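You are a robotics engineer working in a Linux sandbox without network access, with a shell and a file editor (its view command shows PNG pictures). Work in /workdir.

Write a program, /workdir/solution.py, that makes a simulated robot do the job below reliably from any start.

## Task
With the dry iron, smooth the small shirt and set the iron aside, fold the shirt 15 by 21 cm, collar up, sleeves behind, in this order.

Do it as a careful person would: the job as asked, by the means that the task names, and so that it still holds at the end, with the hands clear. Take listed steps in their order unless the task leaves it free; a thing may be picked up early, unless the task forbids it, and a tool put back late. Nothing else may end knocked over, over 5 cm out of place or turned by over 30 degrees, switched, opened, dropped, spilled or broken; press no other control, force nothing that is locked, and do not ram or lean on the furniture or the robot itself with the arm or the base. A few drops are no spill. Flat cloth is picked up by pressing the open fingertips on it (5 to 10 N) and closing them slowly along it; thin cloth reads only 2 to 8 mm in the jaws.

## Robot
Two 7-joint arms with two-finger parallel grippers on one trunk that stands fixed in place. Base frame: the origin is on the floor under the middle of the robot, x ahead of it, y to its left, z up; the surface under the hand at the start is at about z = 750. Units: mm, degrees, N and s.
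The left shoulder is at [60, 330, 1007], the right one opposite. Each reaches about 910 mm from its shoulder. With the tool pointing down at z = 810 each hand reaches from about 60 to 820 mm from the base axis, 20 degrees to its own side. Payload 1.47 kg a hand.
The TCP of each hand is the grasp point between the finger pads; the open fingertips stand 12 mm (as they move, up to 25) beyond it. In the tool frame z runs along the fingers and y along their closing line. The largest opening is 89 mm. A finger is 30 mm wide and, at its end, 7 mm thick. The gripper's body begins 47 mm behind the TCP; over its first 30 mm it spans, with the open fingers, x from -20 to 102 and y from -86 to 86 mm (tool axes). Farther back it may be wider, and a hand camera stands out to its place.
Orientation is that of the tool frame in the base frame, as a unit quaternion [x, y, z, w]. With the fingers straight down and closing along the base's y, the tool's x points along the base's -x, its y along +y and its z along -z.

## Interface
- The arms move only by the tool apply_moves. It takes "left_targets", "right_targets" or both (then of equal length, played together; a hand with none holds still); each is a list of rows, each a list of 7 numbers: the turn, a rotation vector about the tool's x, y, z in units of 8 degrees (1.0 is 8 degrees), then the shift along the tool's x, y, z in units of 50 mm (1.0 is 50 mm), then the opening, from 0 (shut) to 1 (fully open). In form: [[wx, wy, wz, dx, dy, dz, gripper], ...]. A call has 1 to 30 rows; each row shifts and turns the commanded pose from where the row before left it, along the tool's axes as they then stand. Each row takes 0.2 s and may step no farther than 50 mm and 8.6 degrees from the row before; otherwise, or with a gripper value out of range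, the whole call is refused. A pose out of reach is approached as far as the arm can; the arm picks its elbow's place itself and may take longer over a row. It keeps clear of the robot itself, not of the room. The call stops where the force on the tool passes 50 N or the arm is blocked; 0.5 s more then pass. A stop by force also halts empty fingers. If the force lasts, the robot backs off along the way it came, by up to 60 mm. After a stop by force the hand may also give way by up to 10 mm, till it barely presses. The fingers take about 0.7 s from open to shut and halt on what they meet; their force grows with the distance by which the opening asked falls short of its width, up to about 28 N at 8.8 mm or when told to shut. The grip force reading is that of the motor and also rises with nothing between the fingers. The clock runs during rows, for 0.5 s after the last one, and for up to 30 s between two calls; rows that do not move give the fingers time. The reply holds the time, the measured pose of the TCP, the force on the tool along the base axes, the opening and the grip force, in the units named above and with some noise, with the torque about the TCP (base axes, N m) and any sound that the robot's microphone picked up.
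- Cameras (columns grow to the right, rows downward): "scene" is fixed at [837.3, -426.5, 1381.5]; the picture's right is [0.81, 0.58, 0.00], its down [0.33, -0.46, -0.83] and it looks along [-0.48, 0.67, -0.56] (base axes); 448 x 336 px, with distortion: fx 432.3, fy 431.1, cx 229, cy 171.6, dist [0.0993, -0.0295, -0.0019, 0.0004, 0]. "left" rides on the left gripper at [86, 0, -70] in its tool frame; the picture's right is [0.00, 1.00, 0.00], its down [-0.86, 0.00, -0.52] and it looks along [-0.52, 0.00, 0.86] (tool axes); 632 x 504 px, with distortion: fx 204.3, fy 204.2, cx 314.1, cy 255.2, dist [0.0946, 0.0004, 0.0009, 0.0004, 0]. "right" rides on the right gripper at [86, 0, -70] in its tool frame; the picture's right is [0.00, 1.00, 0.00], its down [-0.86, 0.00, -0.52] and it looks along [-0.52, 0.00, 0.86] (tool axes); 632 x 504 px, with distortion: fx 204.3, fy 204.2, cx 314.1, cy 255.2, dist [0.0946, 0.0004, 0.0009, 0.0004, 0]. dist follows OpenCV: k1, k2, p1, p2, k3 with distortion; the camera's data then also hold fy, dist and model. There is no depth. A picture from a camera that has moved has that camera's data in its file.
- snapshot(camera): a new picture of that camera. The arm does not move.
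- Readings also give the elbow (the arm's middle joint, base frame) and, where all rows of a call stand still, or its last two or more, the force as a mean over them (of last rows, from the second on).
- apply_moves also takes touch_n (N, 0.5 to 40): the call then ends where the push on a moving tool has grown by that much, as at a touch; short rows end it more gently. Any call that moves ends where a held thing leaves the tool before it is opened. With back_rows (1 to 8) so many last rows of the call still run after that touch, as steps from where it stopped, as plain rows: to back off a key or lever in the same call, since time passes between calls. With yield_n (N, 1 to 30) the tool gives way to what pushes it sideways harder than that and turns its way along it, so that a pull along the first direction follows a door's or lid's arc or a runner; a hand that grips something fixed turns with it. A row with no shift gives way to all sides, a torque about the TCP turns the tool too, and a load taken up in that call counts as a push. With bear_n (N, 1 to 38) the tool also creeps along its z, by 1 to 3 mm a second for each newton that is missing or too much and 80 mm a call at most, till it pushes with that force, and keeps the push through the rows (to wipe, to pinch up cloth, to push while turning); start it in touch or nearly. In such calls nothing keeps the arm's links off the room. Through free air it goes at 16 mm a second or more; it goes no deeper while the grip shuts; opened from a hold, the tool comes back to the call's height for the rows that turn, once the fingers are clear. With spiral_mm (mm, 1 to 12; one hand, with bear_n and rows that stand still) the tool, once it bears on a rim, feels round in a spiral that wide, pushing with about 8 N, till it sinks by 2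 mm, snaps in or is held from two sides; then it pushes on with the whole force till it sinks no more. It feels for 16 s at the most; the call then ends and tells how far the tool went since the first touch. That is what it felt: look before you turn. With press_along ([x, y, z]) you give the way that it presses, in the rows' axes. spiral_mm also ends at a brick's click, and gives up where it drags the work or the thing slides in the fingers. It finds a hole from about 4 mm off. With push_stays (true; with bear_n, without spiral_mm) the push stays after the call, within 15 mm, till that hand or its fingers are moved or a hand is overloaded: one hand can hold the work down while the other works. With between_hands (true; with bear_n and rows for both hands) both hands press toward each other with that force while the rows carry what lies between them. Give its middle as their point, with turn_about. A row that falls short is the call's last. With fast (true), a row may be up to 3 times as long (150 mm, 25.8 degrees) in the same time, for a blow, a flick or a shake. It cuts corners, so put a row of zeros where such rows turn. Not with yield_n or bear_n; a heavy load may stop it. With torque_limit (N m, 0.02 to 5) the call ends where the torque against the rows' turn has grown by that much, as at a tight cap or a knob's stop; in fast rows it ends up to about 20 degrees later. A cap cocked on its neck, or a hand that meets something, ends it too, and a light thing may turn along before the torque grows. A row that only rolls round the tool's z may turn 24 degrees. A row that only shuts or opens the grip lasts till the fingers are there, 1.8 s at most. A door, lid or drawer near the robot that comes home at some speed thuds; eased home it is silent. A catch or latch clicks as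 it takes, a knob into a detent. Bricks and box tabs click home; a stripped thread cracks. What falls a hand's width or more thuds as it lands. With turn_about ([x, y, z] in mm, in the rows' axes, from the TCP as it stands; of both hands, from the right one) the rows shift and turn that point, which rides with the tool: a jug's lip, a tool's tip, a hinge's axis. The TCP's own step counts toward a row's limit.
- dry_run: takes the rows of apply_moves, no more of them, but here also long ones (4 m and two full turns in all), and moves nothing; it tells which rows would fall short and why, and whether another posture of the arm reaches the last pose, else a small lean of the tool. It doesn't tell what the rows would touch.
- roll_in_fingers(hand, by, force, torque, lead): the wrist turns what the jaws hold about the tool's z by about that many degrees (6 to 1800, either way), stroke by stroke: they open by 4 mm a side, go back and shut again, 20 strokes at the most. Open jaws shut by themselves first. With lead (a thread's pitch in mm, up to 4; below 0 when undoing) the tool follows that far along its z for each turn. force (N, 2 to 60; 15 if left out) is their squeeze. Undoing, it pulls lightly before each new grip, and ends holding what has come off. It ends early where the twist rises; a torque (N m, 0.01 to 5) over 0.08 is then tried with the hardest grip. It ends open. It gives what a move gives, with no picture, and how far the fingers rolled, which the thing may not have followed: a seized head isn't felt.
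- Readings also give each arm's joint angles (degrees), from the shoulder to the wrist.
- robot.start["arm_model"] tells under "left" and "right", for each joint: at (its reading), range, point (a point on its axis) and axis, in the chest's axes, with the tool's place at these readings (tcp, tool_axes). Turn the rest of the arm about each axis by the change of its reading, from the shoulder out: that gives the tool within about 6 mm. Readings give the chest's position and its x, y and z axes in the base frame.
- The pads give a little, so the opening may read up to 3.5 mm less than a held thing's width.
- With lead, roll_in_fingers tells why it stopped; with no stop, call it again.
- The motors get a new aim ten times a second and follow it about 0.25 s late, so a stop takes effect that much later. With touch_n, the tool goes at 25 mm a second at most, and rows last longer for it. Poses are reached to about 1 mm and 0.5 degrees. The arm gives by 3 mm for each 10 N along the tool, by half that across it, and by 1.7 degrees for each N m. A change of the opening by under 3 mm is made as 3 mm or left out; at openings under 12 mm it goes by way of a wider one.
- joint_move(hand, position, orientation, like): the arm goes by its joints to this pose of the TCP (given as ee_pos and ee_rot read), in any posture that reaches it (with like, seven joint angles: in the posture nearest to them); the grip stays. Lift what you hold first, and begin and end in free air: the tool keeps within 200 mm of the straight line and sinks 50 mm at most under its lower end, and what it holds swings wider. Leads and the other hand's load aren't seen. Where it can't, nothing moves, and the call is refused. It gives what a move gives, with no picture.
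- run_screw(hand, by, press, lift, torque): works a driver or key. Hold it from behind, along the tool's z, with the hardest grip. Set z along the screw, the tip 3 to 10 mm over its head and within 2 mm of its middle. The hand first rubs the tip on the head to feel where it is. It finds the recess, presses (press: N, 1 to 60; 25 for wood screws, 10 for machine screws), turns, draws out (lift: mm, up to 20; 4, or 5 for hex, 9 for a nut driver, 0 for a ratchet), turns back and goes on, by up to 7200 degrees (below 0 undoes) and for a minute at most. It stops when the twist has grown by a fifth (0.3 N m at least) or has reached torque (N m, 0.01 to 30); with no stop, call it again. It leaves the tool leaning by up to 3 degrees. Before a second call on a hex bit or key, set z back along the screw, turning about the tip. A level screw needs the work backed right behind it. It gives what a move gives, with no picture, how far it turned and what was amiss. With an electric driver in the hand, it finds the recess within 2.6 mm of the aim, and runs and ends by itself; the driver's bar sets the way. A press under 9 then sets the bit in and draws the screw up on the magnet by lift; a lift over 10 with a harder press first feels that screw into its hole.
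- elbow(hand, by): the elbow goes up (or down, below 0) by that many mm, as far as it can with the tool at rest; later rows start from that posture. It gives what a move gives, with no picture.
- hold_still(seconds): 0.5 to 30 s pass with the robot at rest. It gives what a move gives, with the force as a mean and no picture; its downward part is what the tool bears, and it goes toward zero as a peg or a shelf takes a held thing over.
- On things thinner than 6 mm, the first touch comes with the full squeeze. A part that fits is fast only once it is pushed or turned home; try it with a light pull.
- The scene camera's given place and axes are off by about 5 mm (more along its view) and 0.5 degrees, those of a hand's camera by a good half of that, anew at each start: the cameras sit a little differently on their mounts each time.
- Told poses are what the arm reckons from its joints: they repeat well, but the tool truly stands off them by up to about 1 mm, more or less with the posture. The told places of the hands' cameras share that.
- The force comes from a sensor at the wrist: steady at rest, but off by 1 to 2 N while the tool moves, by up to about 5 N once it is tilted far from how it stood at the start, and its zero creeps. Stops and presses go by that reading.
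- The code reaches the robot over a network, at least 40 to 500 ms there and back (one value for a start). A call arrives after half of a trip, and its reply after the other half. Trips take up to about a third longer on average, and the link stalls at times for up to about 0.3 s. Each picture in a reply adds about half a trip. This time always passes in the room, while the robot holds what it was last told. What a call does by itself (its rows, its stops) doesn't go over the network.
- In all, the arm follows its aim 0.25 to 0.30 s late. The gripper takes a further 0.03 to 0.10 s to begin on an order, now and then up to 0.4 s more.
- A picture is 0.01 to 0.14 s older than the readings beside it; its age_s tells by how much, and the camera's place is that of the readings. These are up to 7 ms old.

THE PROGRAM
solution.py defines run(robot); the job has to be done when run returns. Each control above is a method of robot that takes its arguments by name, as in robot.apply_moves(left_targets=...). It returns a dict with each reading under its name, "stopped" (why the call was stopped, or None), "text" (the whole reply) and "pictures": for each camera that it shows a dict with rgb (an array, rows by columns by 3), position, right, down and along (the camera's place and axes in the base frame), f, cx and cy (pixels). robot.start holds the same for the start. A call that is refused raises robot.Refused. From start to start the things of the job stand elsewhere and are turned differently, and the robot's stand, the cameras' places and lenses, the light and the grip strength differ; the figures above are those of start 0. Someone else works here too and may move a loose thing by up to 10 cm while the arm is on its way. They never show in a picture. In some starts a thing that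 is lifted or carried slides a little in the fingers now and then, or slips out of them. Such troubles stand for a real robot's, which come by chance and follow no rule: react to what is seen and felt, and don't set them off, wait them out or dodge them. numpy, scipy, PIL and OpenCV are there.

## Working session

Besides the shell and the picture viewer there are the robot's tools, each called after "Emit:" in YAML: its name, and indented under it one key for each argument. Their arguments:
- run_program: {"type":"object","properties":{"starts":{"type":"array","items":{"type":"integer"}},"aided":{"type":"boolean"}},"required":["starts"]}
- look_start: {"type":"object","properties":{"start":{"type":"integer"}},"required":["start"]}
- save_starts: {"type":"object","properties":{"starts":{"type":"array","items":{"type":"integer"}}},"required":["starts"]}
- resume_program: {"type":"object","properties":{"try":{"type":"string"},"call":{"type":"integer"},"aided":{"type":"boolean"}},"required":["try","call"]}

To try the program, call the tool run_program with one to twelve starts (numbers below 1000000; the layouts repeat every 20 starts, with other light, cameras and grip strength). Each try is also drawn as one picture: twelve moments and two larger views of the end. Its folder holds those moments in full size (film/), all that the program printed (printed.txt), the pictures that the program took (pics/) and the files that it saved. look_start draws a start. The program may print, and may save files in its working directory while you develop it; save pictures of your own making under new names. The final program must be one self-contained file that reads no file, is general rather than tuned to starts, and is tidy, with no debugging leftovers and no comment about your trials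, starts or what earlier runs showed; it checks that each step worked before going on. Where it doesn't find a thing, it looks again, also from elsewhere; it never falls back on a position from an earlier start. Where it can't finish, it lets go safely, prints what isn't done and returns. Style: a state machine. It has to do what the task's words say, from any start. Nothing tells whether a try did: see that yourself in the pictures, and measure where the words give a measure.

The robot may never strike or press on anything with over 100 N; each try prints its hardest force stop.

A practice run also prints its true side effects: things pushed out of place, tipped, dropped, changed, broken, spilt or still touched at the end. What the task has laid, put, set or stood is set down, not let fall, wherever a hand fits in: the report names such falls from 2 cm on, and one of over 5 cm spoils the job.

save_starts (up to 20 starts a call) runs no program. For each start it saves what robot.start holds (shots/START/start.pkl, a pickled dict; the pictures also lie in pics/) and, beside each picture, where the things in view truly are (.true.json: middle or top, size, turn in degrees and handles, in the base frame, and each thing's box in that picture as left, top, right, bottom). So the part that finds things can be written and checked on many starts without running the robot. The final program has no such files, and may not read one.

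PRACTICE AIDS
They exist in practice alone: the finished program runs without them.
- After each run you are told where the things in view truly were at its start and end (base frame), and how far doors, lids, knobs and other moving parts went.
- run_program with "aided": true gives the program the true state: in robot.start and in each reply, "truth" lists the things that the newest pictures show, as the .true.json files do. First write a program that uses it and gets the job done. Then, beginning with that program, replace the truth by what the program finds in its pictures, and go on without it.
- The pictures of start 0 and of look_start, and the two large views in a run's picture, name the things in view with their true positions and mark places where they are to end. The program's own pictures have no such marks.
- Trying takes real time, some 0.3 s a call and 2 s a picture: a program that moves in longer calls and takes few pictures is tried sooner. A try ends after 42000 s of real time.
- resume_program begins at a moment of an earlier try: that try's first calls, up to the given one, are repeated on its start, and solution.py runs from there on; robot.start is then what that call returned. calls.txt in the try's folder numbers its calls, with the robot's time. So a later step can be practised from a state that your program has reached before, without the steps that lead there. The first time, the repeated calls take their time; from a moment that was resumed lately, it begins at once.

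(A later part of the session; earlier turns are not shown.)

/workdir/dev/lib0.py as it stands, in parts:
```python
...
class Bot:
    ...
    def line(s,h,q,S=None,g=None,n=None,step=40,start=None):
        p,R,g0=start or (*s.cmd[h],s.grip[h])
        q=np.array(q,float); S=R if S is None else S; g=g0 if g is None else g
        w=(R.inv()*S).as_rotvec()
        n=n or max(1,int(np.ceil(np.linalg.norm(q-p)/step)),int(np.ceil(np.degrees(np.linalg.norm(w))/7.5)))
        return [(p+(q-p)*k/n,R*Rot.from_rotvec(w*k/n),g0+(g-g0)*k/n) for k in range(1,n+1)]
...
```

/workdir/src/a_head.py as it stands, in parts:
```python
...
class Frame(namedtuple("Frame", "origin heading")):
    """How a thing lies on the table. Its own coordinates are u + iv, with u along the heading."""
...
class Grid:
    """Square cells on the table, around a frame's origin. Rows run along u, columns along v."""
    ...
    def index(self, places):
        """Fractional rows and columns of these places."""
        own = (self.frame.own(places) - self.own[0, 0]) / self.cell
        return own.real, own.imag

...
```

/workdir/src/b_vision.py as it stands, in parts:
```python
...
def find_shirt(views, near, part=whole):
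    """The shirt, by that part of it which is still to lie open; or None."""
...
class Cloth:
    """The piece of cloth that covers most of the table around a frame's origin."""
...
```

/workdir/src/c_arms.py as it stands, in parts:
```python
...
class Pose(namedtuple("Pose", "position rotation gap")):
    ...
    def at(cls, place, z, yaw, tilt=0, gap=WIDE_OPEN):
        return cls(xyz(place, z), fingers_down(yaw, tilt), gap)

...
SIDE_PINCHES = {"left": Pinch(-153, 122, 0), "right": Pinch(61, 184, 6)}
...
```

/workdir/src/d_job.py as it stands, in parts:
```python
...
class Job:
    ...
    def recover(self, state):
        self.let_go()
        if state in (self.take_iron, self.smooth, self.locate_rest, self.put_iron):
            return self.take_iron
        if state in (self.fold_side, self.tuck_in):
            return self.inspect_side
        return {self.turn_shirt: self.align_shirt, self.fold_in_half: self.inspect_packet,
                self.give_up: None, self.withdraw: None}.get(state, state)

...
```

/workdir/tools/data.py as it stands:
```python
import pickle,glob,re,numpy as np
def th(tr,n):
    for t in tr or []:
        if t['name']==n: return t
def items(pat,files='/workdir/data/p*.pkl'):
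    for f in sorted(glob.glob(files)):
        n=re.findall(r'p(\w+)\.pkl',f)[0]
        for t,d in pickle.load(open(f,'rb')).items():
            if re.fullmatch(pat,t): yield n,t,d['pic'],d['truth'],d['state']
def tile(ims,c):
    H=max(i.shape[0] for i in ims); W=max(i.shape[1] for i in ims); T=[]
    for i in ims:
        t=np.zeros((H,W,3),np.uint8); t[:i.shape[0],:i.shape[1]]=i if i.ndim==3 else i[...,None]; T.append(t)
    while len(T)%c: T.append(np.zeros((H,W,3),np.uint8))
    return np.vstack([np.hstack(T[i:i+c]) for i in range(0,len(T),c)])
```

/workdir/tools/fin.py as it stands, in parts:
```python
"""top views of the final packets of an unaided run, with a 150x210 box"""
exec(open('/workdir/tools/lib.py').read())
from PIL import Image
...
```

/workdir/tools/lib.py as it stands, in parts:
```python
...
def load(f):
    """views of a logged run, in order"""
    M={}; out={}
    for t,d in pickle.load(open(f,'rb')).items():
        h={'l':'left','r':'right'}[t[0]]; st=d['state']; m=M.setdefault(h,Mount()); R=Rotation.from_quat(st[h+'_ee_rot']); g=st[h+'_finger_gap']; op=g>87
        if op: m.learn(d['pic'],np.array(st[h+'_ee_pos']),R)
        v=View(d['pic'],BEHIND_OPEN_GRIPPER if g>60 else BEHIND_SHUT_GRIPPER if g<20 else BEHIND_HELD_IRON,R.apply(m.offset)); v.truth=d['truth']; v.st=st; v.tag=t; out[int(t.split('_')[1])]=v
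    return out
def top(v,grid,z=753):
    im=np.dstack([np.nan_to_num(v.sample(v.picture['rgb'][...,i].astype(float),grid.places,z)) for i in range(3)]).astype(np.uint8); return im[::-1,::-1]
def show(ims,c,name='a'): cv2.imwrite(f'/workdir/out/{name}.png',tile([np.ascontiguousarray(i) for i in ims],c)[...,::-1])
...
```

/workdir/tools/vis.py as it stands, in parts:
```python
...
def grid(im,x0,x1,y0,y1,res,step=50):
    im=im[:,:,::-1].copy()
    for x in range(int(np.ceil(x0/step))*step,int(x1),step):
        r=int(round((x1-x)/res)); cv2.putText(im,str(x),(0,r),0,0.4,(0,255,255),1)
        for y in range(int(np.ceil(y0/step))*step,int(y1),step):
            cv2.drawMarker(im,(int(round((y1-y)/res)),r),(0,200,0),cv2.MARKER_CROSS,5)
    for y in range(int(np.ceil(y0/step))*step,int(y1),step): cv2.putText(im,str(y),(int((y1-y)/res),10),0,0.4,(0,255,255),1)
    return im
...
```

View /workdir/out/a.png

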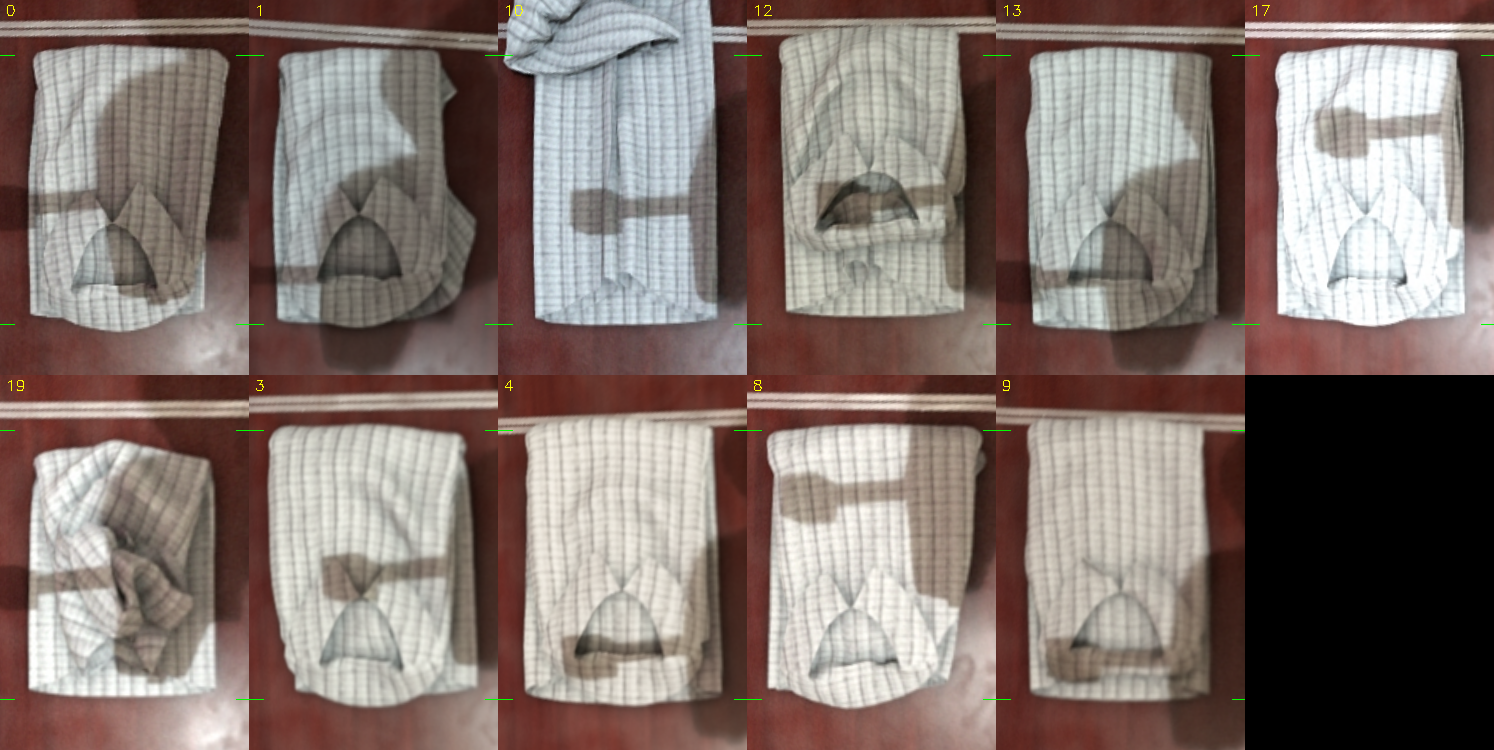

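```bash
cd /workdir && cat > tools/sd.py <<'E'
exec(open('/workdir/tools/lib.py').read())
ims=[]
for f in sys.argv[1:]:
    V=load(f); ks=[k for k,v in V.items() if 'inspect_side' in v.tag]
    for a,b in zip(ks[::2],ks[1::2]):
        vs=[V[a],V[b]]; v=vs[0]; S=Frame(*v.st['shirt']); S=find_shirt(vs,S.origin,lambda o:o.imag>20) or S
        c=Cloth(vs,S,v.st['edge']); G=Grid(S,240,250,1.6); im=np.ascontiguousarray(top(vs[1],G,755))
        r,q=c.grid.index(G.places); m=ndimage.map_coordinates(c.mask*1.,[r,q],order=0)[::-1,::-1]>0
        im[m^ndimage.binary_erosion(m)]=(0,255,0)
        for p in SIDE_PINCHES.values():
            for s in (1,-1):
                P=[G.index(S.at(complex(p.u,s*(p.v+d)))) for d in (0,46)]; P=[(int(im.shape[1]-1-q),int(im.shape[0]-1-r)) for r,q in P]; cv2.line(im,*P,(255,0,255),2)
        cv2.putText(im,f[5:-4]+' %d'%a,(5,15),0,.5,(255,255,0)); ims.append(im)
show(ims,5)
E
python3 tools/sd.py data/r20_7.pkl data/r20_0.pkl data/r20_3.pkl data/r20_1.pkl data/r20_8.pkl
```

```text
(no output)
```

View /workdir/out/a.png

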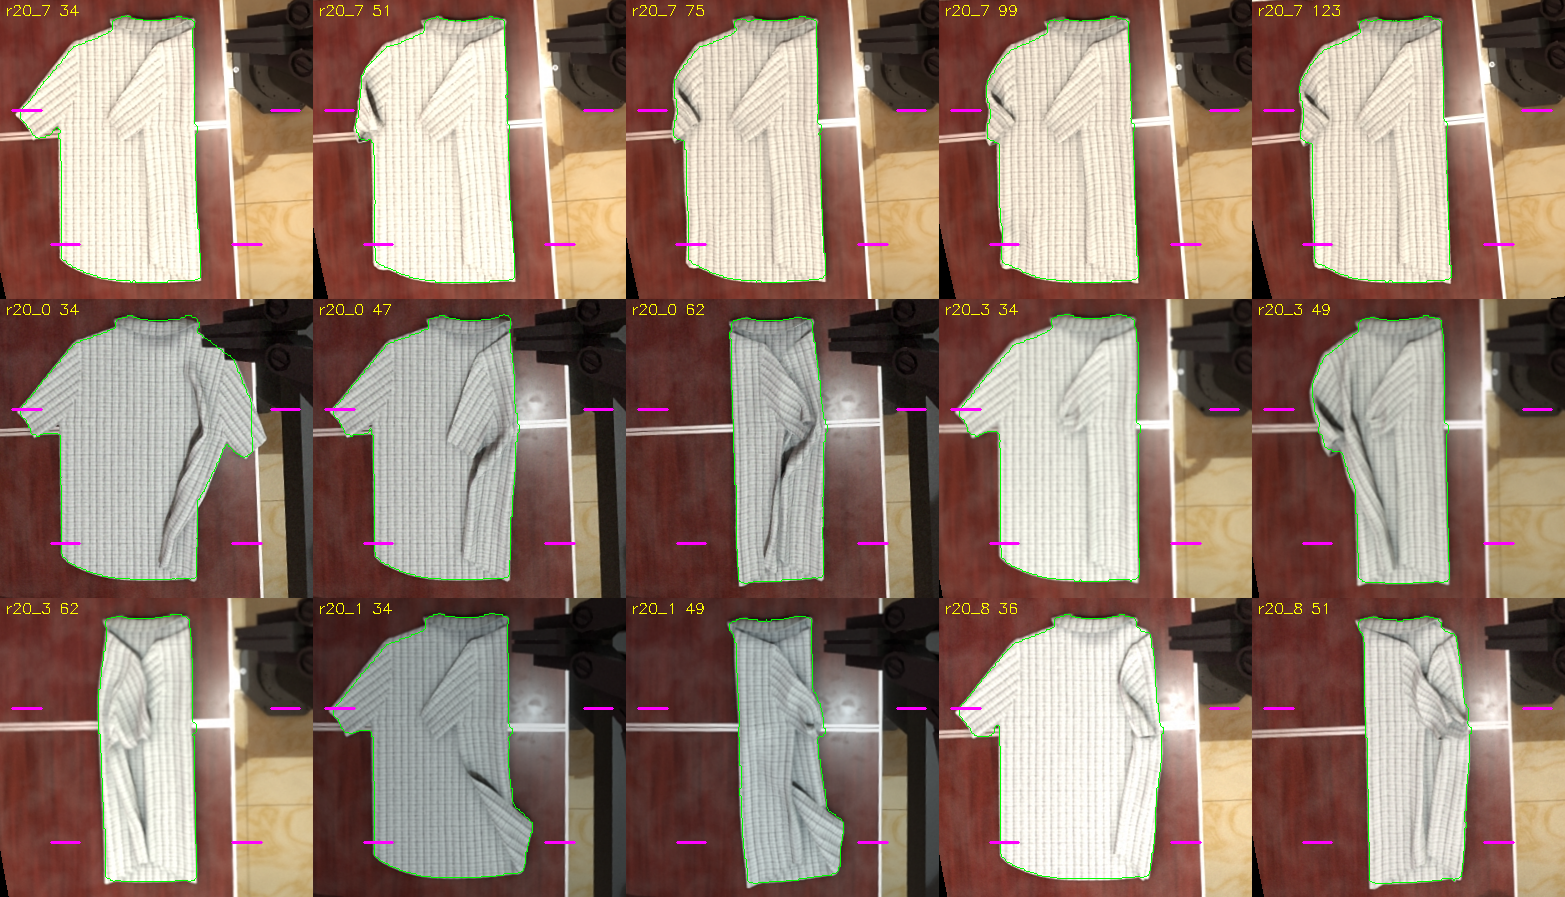

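```bash
cd /workdir && ls && cat tools/build.sh && cat tools/ed.py && wc -l src/*
```

```text
__pycache__
data
dev
out
pics
runs
shots
solution.py
src
start0
tools
#!/bin/bash
# build.sh [dev file ...]  -> solution.py
cd /workdir; cat src/[a-d]_*.py "$@" > solution.py; python3 -m py_compile solution.py && wc -l solution.py
def sub(f,a,b,c=1):
    s=open(f).read(); assert s.count(a)>=1,(f,a); assert c!=1 or s.count(a)==1,(f,a,s.count(a)); open(f,'w').write(s.replace(a,b))
def between(f,a,b,new):
    s=open(f).read(); i=s.index(a); j=s.index(b,i); open(f,'w').write(s[:i]+new+s[j:])
H,V,A,J=['/workdir/src/'+x for x in ('a_head.py','b_vision.py','c_arms.py','d_job.py')]
  113 src/a_head.py
  282 src/b_vision.py
  346 src/c_arms.py
  397 src/d_job.py
 1138 total
```

```bash
cd /workdir && cat src/d_job.py 2>/dev/null || cat src/d_job*
```

```text
# ---------------------------------------------------------------- the job

CAMERA_DOWN = 31  # the tilt at which a hand camera looks straight down
PARKED = {"left": Pose.at(280 + 480j, 1000, 0), "right": Pose.at(320 - 500j, 1000, 0, 15)}
LOOKOUTS = {"left": (520 + 330j, 480 + 130j, 560 - 40j),
            "right": (410 - 70j, 430 - 280j, 430 + 120j)}
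HOVER_Z = REST_TOP + GRIP_HEIGHT + 66
CLEAR_Z = 925
GRIP_CREEP = 1.5  # toward the iron's nose, when the hand tilts on the handle
PACKET_EDGE_HEIGHT, SIZE_TOLERANCE = 15, 20
MOST_TRIES = 8
STEPS = ("smoothing the shirt", "setting the iron aside", "folding the sides in",
         "folding the shirt to size")


class Job:
    """Each state is a method that returns the next state. After Trouble it is tried again."""

    def __init__(self, robot):
        self.arms = Arms(robot)
        self.tries = Counter()
        self.done = set()
        self.shirt = self.cloth = self.views = self.table_edge = None
        self.iron = self.iron_home = self.ironing = self.ironed_at = None
        self.iron_state = self.smooth  # what the iron is taken up for
        self.iron_is_aside = True
        self.side = NEAR

    def run(self):
        state = self.locate_shirt
        while state:
            self.tries[state.__name__] += 1
            if self.tries[state.__name__] > MOST_TRIES:
                print(f"Giving up at {state.__name__}.")
                state = self.give_up
            try:
                state = state()
            except Trouble as trouble:
                print(f"{state.__name__}: {trouble}")
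                state = self.recover(state)
        for step in STEPS:
            if step not in self.done:
                print(f"Not done: {step}.")

    def recover(self, state):
        self.let_go()
        if state in (self.take_iron, self.smooth, self.locate_rest, self.put_iron):
            return self.take_iron
        if state in (self.fold_side, self.tuck_in):
            return self.inspect_side
        return {self.turn_shirt: self.align_shirt, self.fold_in_half: self.inspect_packet,
                self.give_up: None, self.withdraw: None}.get(state, state)

    # ---- states: laying the shirt ready

    def locate_shirt(self):
        self.park("left")
        for place in LOOKOUTS["right"]:
            self.arms.swing("right", Pose.at(place, 1050, 0, CAMERA_DOWN))
            views = [self.arms.look("right")]
            self.shirt = find_shirt(views, place + 140)
            if self.shirt:
                self.table_edge = find_table_edge(views, self.shirt.origin)
                return self.align_shirt
        raise Trouble("the shirt was not found")

    def align_shirt(self):
        self.look_at_cloth(self.shirt)
        self.shirt = find_shirt(self.views, self.shirt.origin)
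        if not self.shirt:
            return self.locate_shirt
        if self.ironed_at and self.shirt.is_near(self.ironed_at, 60, 20):
            self.done.update(STEPS[:2])
        self.ironed_at = None
        goal = working_place(self.views, self.shirt, self.table_edge)
        turns = self.tries["turn_shirt"]
        if not self.shirt.is_near(goal, 22 + 8 * turns, 5 + 2 * turns):
            return self.turn_shirt
        if STEPS[0] in self.done:
            return self.fold_side
        self.ironing = ironing_rim(self.views, self.shirt, self.table_edge)
        self.iron_state = self.smooth
        return self.locate_iron

    def turn_shirt(self):
        goal = working_place(self.views, self.shirt, self.table_edge)
        paths = turning_paths(self.shirt, goal)
        self.approach_cloth({hand: path[0] for hand, path in paths.items()})
        self.arms.follow(paths, speed=70, bear_n=3)
        self.rise(HANDS)
        self.shirt = goal
        return self.align_shirt

    # ---- states: ironing

    def locate_iron(self):
        self.park("right")
        for place in LOOKOUTS["left"]:
            self.arms.swing("left", Pose.at(place, 1070, 0, CAMERA_DOWN))
            iron = find_iron(self.arms.look("left"), place + 180, 280)
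            if iron:
                self.iron = iron.frame
                self.swing_to_iron()
                return self.take_iron
        raise Trouble("the iron was not found")

    def take_iron(self):
        if self.arms.is_wound_up("left"):
            self.swing_to_iron()
        iron = self.look_at_iron()
        if not iron:
            return self.locate_iron
        self.iron_home = self.iron_home or iron.frame
        grip = holding(iron.frame, np.clip(iron.sole_z, TABLE_Z, REST_TOP) + GRIP_HEIGHT)
        self.arms.go("left", grip.raised(30).with_gap(64), grip.with_gap(64), speed=110)
        self.iron_is_aside = False
        self.arms.go("left", grip)
        self.lift_iron()
        return self.iron_state

    def smooth(self):
        middle = Frame(self.ironing[0], IRONING_HEADING)
        self.carry_iron(middle)
        if self.cloth.has_moved([self.arms.look("left", BEHIND_HELD_IRON)]):
            return self.locate_rest
        self.arms.spread_elbow("left")
        self.set_iron_down(middle, IRONING_Z)
        for tilt, path in ironing_rounds(*self.ironing):
            self.shift_grip(tilt)
            strokes = [holding(Frame(place, IRONING_HEADING), IRONING_Z, tilt) for place in path]
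            down = strokes[0].rotation.inv().apply([0, 0, -1]).tolist()
            self.arms.go("left", *strokes, speed=IRONING_SPEED, bear_n=IRONING_PUSH,
                         press_along=down)
            if self.iron_hangs():
                raise Trouble("the iron does not bear on the shirt")
        self.ironed_at, self.iron_state = self.shirt, self.locate_rest
        self.shift_grip(0)
        self.lift_iron()
        return self.locate_rest

    def locate_rest(self):
        """From beside it, where the iron in the hand does not hide it."""
        self.iron_state, home = self.locate_rest, self.iron_home
        for offset, heading in ((-92 - 255j, IRONING_HEADING), (-92 - 225j, 160)):
            self.carry_iron(Frame(home.origin + offset, heading))
            rest = find_rest(self.arms.look("left", BEHIND_HELD_IRON), home)
            if rest:
                self.iron_home = home if rest.is_near(home, 15, 10) else rest
                break
        return self.put_iron

    def put_iron(self):
        self.iron_state = self.put_iron
        self.carry_iron(self.iron_home)
        self.set_iron_down(self.iron_home, REST_TOP + GRIP_HEIGHT)
        self.release_iron()
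        iron = self.look_at_iron()
        if not (iron and iron.frame.is_near(self.iron_home, 20, 12)):
            raise Trouble("the iron does not stand on its rest")
        self.iron_is_aside = True
        self.arms.go("left", reachable("left", holding(self.iron, 1000, gap=WIDE_OPEN)))
        self.park("left")
        return self.align_shirt

    # ---- states: folding

    def fold_side(self):
        if self.side == NEAR:
            self.lay_over(SIDE_PINCHES, PACKET_WIDTH / 2 - FOLD_BULGE, self.drag())
        else:
            own = self.shirt.own(self.cloth.places)
            near_edge = np.percentile(own.imag, 0.4)
            line = np.clip(near_edge + PACKET_WIDTH, 66, 82) - FOLD_BULGE
            self.lay_over(SIDE_PINCHES, line)
        return self.inspect_side

    def inspect_side(self):
        self.look_at_cloth(self.shirt)
        self.shirt = (find_shirt(self.views, self.shirt.origin, lambda own: own.imag > 20)
                      or self.shirt)
        if fit_shirt(self.views, self.shirt, lambda own: own.imag * self.side > 100)[1] > 0.5:
            return self.fold_side
        if self.overhang():
            return self.tuck_in
        if self.side == NEAR:
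            self.side = FAR
            del self.tries["fold_side"], self.tries["inspect_side"], self.tries["tuck_in"]
            return self.fold_side
        self.done.add(STEPS[2])
        return self.fold_in_half

    def tuck_in(self):
        pinch = self.overhang()
        self.lay_over({"left" if pinch.u < -45 else "right": pinch}, PACKET_WIDTH / 2 - FOLD_BULGE)
        return self.inspect_side

    def fold_in_half(self):
        fold = HalfFold(self.cloth.outline(), COLLAR_DEPTHS[self.tries["fold_in_half"] % 3])
        hand, self.shirt = fold.hand, fold.shirt
        self.approach_cloth({hand: fold.closing()[0]})
        self.arms.go(hand, *fold.closing(), bear_n=PINCH_PUSH)
        self.check_cloth_held([hand])
        self.arms.go(hand, *fold.carrying())
        self.check_cloth_held([hand])
        self.arms.go(hand, *fold.leaving())
        self.rise([hand])
        return self.inspect_packet

    def inspect_packet(self):
        middle = Frame(self.shirt.at(-PACKET_LENGTH / 2), self.shirt.heading)
        self.look_at_cloth(middle, tilt=15)
        length, width = Cloth(self.views, middle, self.table_edge, PACKET_EDGE_HEIGHT).size()
        print(f"The shirt measures {width:.0f} by {length:.0f} mm.")
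        if length > 1.6 * PACKET_LENGTH:
            return self.fold_in_half
        if max(abs(length - PACKET_LENGTH), abs(width - PACKET_WIDTH)) < SIZE_TOLERANCE:
            self.done.add(STEPS[3])
        return self.withdraw

    # ---- states: ending

    def withdraw(self):
        for hand in HANDS:
            self.park(hand)

    def give_up(self):
        """A hot iron is not to stay on the shirt or on the table."""
        if not self.iron_is_aside:
            self.let_go()
            self.iron_state = self.put_iron
            if self.take_iron() == self.put_iron:
                self.put_iron()
        return self.withdraw

    # ---- steps of both hands

    def park(self, hand):
        if np.linalg.norm(self.arms.pose(hand).position - PARKED[hand].position) > 20:
            self.arms.swing(hand, PARKED[hand])

    def rise(self, hands):
        poses = {hand: self.arms.pose(hand) for hand in hands}
        self.arms.follow({hand: [reachable(hand, pose.at_height(max(pose.position[2], z)))
                                 for z in (CLEAR_Z - 100, CLEAR_Z)]
                          for hand, pose in poses.items()})

    def let_go(self):
        """Set down what the hands hold, open them and lift them clear."""
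        for hand in HANDS:
            pose = self.arms.pose(hand)
            if pose.position[2] > TRAVEL_Z and pose.gap > 0:
                continue
            with contextlib.suppress(Trouble):
                if hand == "left" and not self.iron_is_aside:
                    if self.iron_hangs():
                        self.arms.go(hand, pose.at_height(IRONING_Z - 12), speed=25, touch_n=6)
                    self.release_iron()
                else:
                    self.arms.go(hand, pose.with_gap(max(pose.gap, 30)))
            with contextlib.suppress(Trouble):
                self.rise([hand])

    # ---- steps with the iron

    def swing_to_iron(self):
        self.arms.go("left", reachable("left", self.arms.pose("left").at_height(1000)))
        self.arms.swing("left", holding(self.iron, 1000), elbow_out=35)

    def look_at_iron(self):
        """From right over its handle; the hand follows it if it stands elsewhere."""
        for _ in range(3):
            expected = self.iron
            self.arms.go("left", reachable("left", holding(expected, HOVER_Z, gap=WIDE_OPEN)))
            iron = find_iron(self.arms.look("left"), expected.at(DIAL_U), 150)
            if not iron:
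                return None
            self.iron = iron.frame
            if iron.frame.is_near(expected, 15, 10):
                break
        return iron

    def held_iron(self):
        pose = self.arms.pose("left")
        return Frame(pose.place, wrap(pose.yaw + 180))

    def iron_hangs(self):
        return 23 < self.arms.gap("left") < 35 and self.arms.load("left") > 4.5

    def lift_iron(self):
        self.arms.go("left", self.arms.pose("left").at_height(CARRY_Z), speed=60)
        if not self.iron_hangs():
            raise Trouble("the iron did not come up with the hand")

    def carry_iron(self, goal):
        self.arms.go("left", *carrying_path(self.held_iron(), goal), speed=78)
        if not self.iron_hangs():
            raise Trouble("the iron has slipped out of the hand")

    def set_iron_down(self, frame, z):
        self.arms.go("left", holding(frame, z + 12), speed=60)
        if not self.arms.go("left", holding(frame, z - 12), speed=25, touch_n=6):
            raise Trouble("the iron did not touch down")

    def shift_grip(self, tilt):
        """With the iron standing, loosen the fingers and take it anew at the proper height."""
        grip = holding(Frame(self.held_iron().at(-GRIP_CREEP), IRONING_HEADING), IRONING_Z, tilt)
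        self.arms.go("left", self.arms.pose("left").with_gap(34))
        self.arms.go("left", grip.with_gap(34), grip)
        if not 23 < self.arms.gap("left") < 35:
            raise Trouble("the handle is not between the fingers")

    def release_iron(self):
        self.iron = self.held_iron()
        self.arms.go("left", self.arms.pose("left").with_gap(64))
        self.rise(["left"])

    # ---- steps with the cloth

    def look_at_cloth(self, near, tilt=CAMERA_DOWN):
        """From two sides, so that each picture makes up for the glare in the other."""
        self.views = []
        first = complex(max(near.origin.real - 130, 330), min(near.origin.imag + 140, 200))
        for place in (first, first - 310j):
            lookout = reachable("right", Pose.at(place, 985, 0, tilt, gap=0))
            self.arms.follow({"left": [PARKED["left"]], "right": [lookout]})
            self.views.append(self.arms.look("right", BEHIND_SHUT_GRIPPER))
        self.cloth = Cloth(self.views, near, self.table_edge)

    def approach_cloth(self, goals):
        """Bring the fingertips just over the cloth, after a last look that it is still there."""
        for hand, aside in (("right", -45j), ("left", 45j)):
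            if hand in goals:
                above = goals[hand]._replace(position=xyz(goals[hand].place + aside, TRAVEL_Z))
                self.arms.swing(hand, above)
            else:
                self.park(hand)
        self.arms.follow({hand: [goal.raised(90).with_gap(WIDE_OPEN)]
                          for hand, goal in goals.items()})
        if self.cloth.has_moved([self.arms.look(hand) for hand in goals]):
            raise Trouble("the shirt has been moved")
        self.lower(goals)

    def lower(self, goals):
        self.arms.follow({hand: [goal.raised(28)] for hand, goal in goals.items()}, speed=150)
        self.arms.follow({hand: [goal.raised(3)] for hand, goal in goals.items()}, speed=50)

    def empty_hands(self, hands):
        return [hand for hand in hands if self.arms.gap(hand) < 0.8]

    def check_cloth_held(self, hands):
        if self.empty_hands(hands):
            raise Trouble("the cloth is not between the fingers")

    def drag(self):
        """How far the shirt is pulled in: clear of the iron, in easy reach, but on the table."""
        x = self.shirt.origin.real
        wanted = x - min(self.iron_home.origin.real - 182, 470)
        return float(np.clip(wanted, 0, max(0, x - self.table_edge - PACKET_WIDTH / 2 - 23)))

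    def overhang(self):
        """The pinch for what juts out farthest on the side being folded, or None."""
        own = self.shirt.own(self.cloth.places)
        out = own.imag * self.side
        if out.max() < PACKET_WIDTH / 2 + 35:
            return None
        return Pinch(np.median(own.real[out > out.max() - 20]), out.max() - 34, 3)

    def lay_over(self, pinches, line, drag=0):
        """Pinch the shirt's edge, pull the whole shirt outward by `drag`, and fold the side in."""
        folds, empty = {}, list(pinches)
        for shift in (0, 8, -10):
            for hand in empty:
                pinch = pinches[hand]._replace(v=pinches[hand].v + shift)
                folds[hand] = SideFold(hand, self.shirt, self.side, pinch, line)
            starts = {hand: folds[hand].closing()[0] for hand in empty}
            if shift:
                self.arms.follow({hand: [self.arms.pose(hand).raised(25)] for hand in empty})
                self.lower(starts)
            else:
                self.approach_cloth(starts)
            self.arms.follow({hand: folds[hand].closing() for hand in empty}, bear_n=PINCH_PUSH)
            empty = self.empty_hands(folds)
            if not empty:
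                break
        self.check_cloth_held(folds)
        if drag:
            self.arms.follow({hand: fold.pulling(drag) for hand, fold in folds.items()}, speed=110)
            self.shirt = Frame(self.shirt.at(1j * self.side * drag), self.shirt.heading)
        self.arms.follow({hand: fold.carrying(drag) for hand, fold in folds.items()}, speed=160)
        self.arms.follow({hand: fold.leaving(drag) for hand, fold in folds.items()})
        self.rise(folds)


def run(robot):
    Job(robot).run()
```

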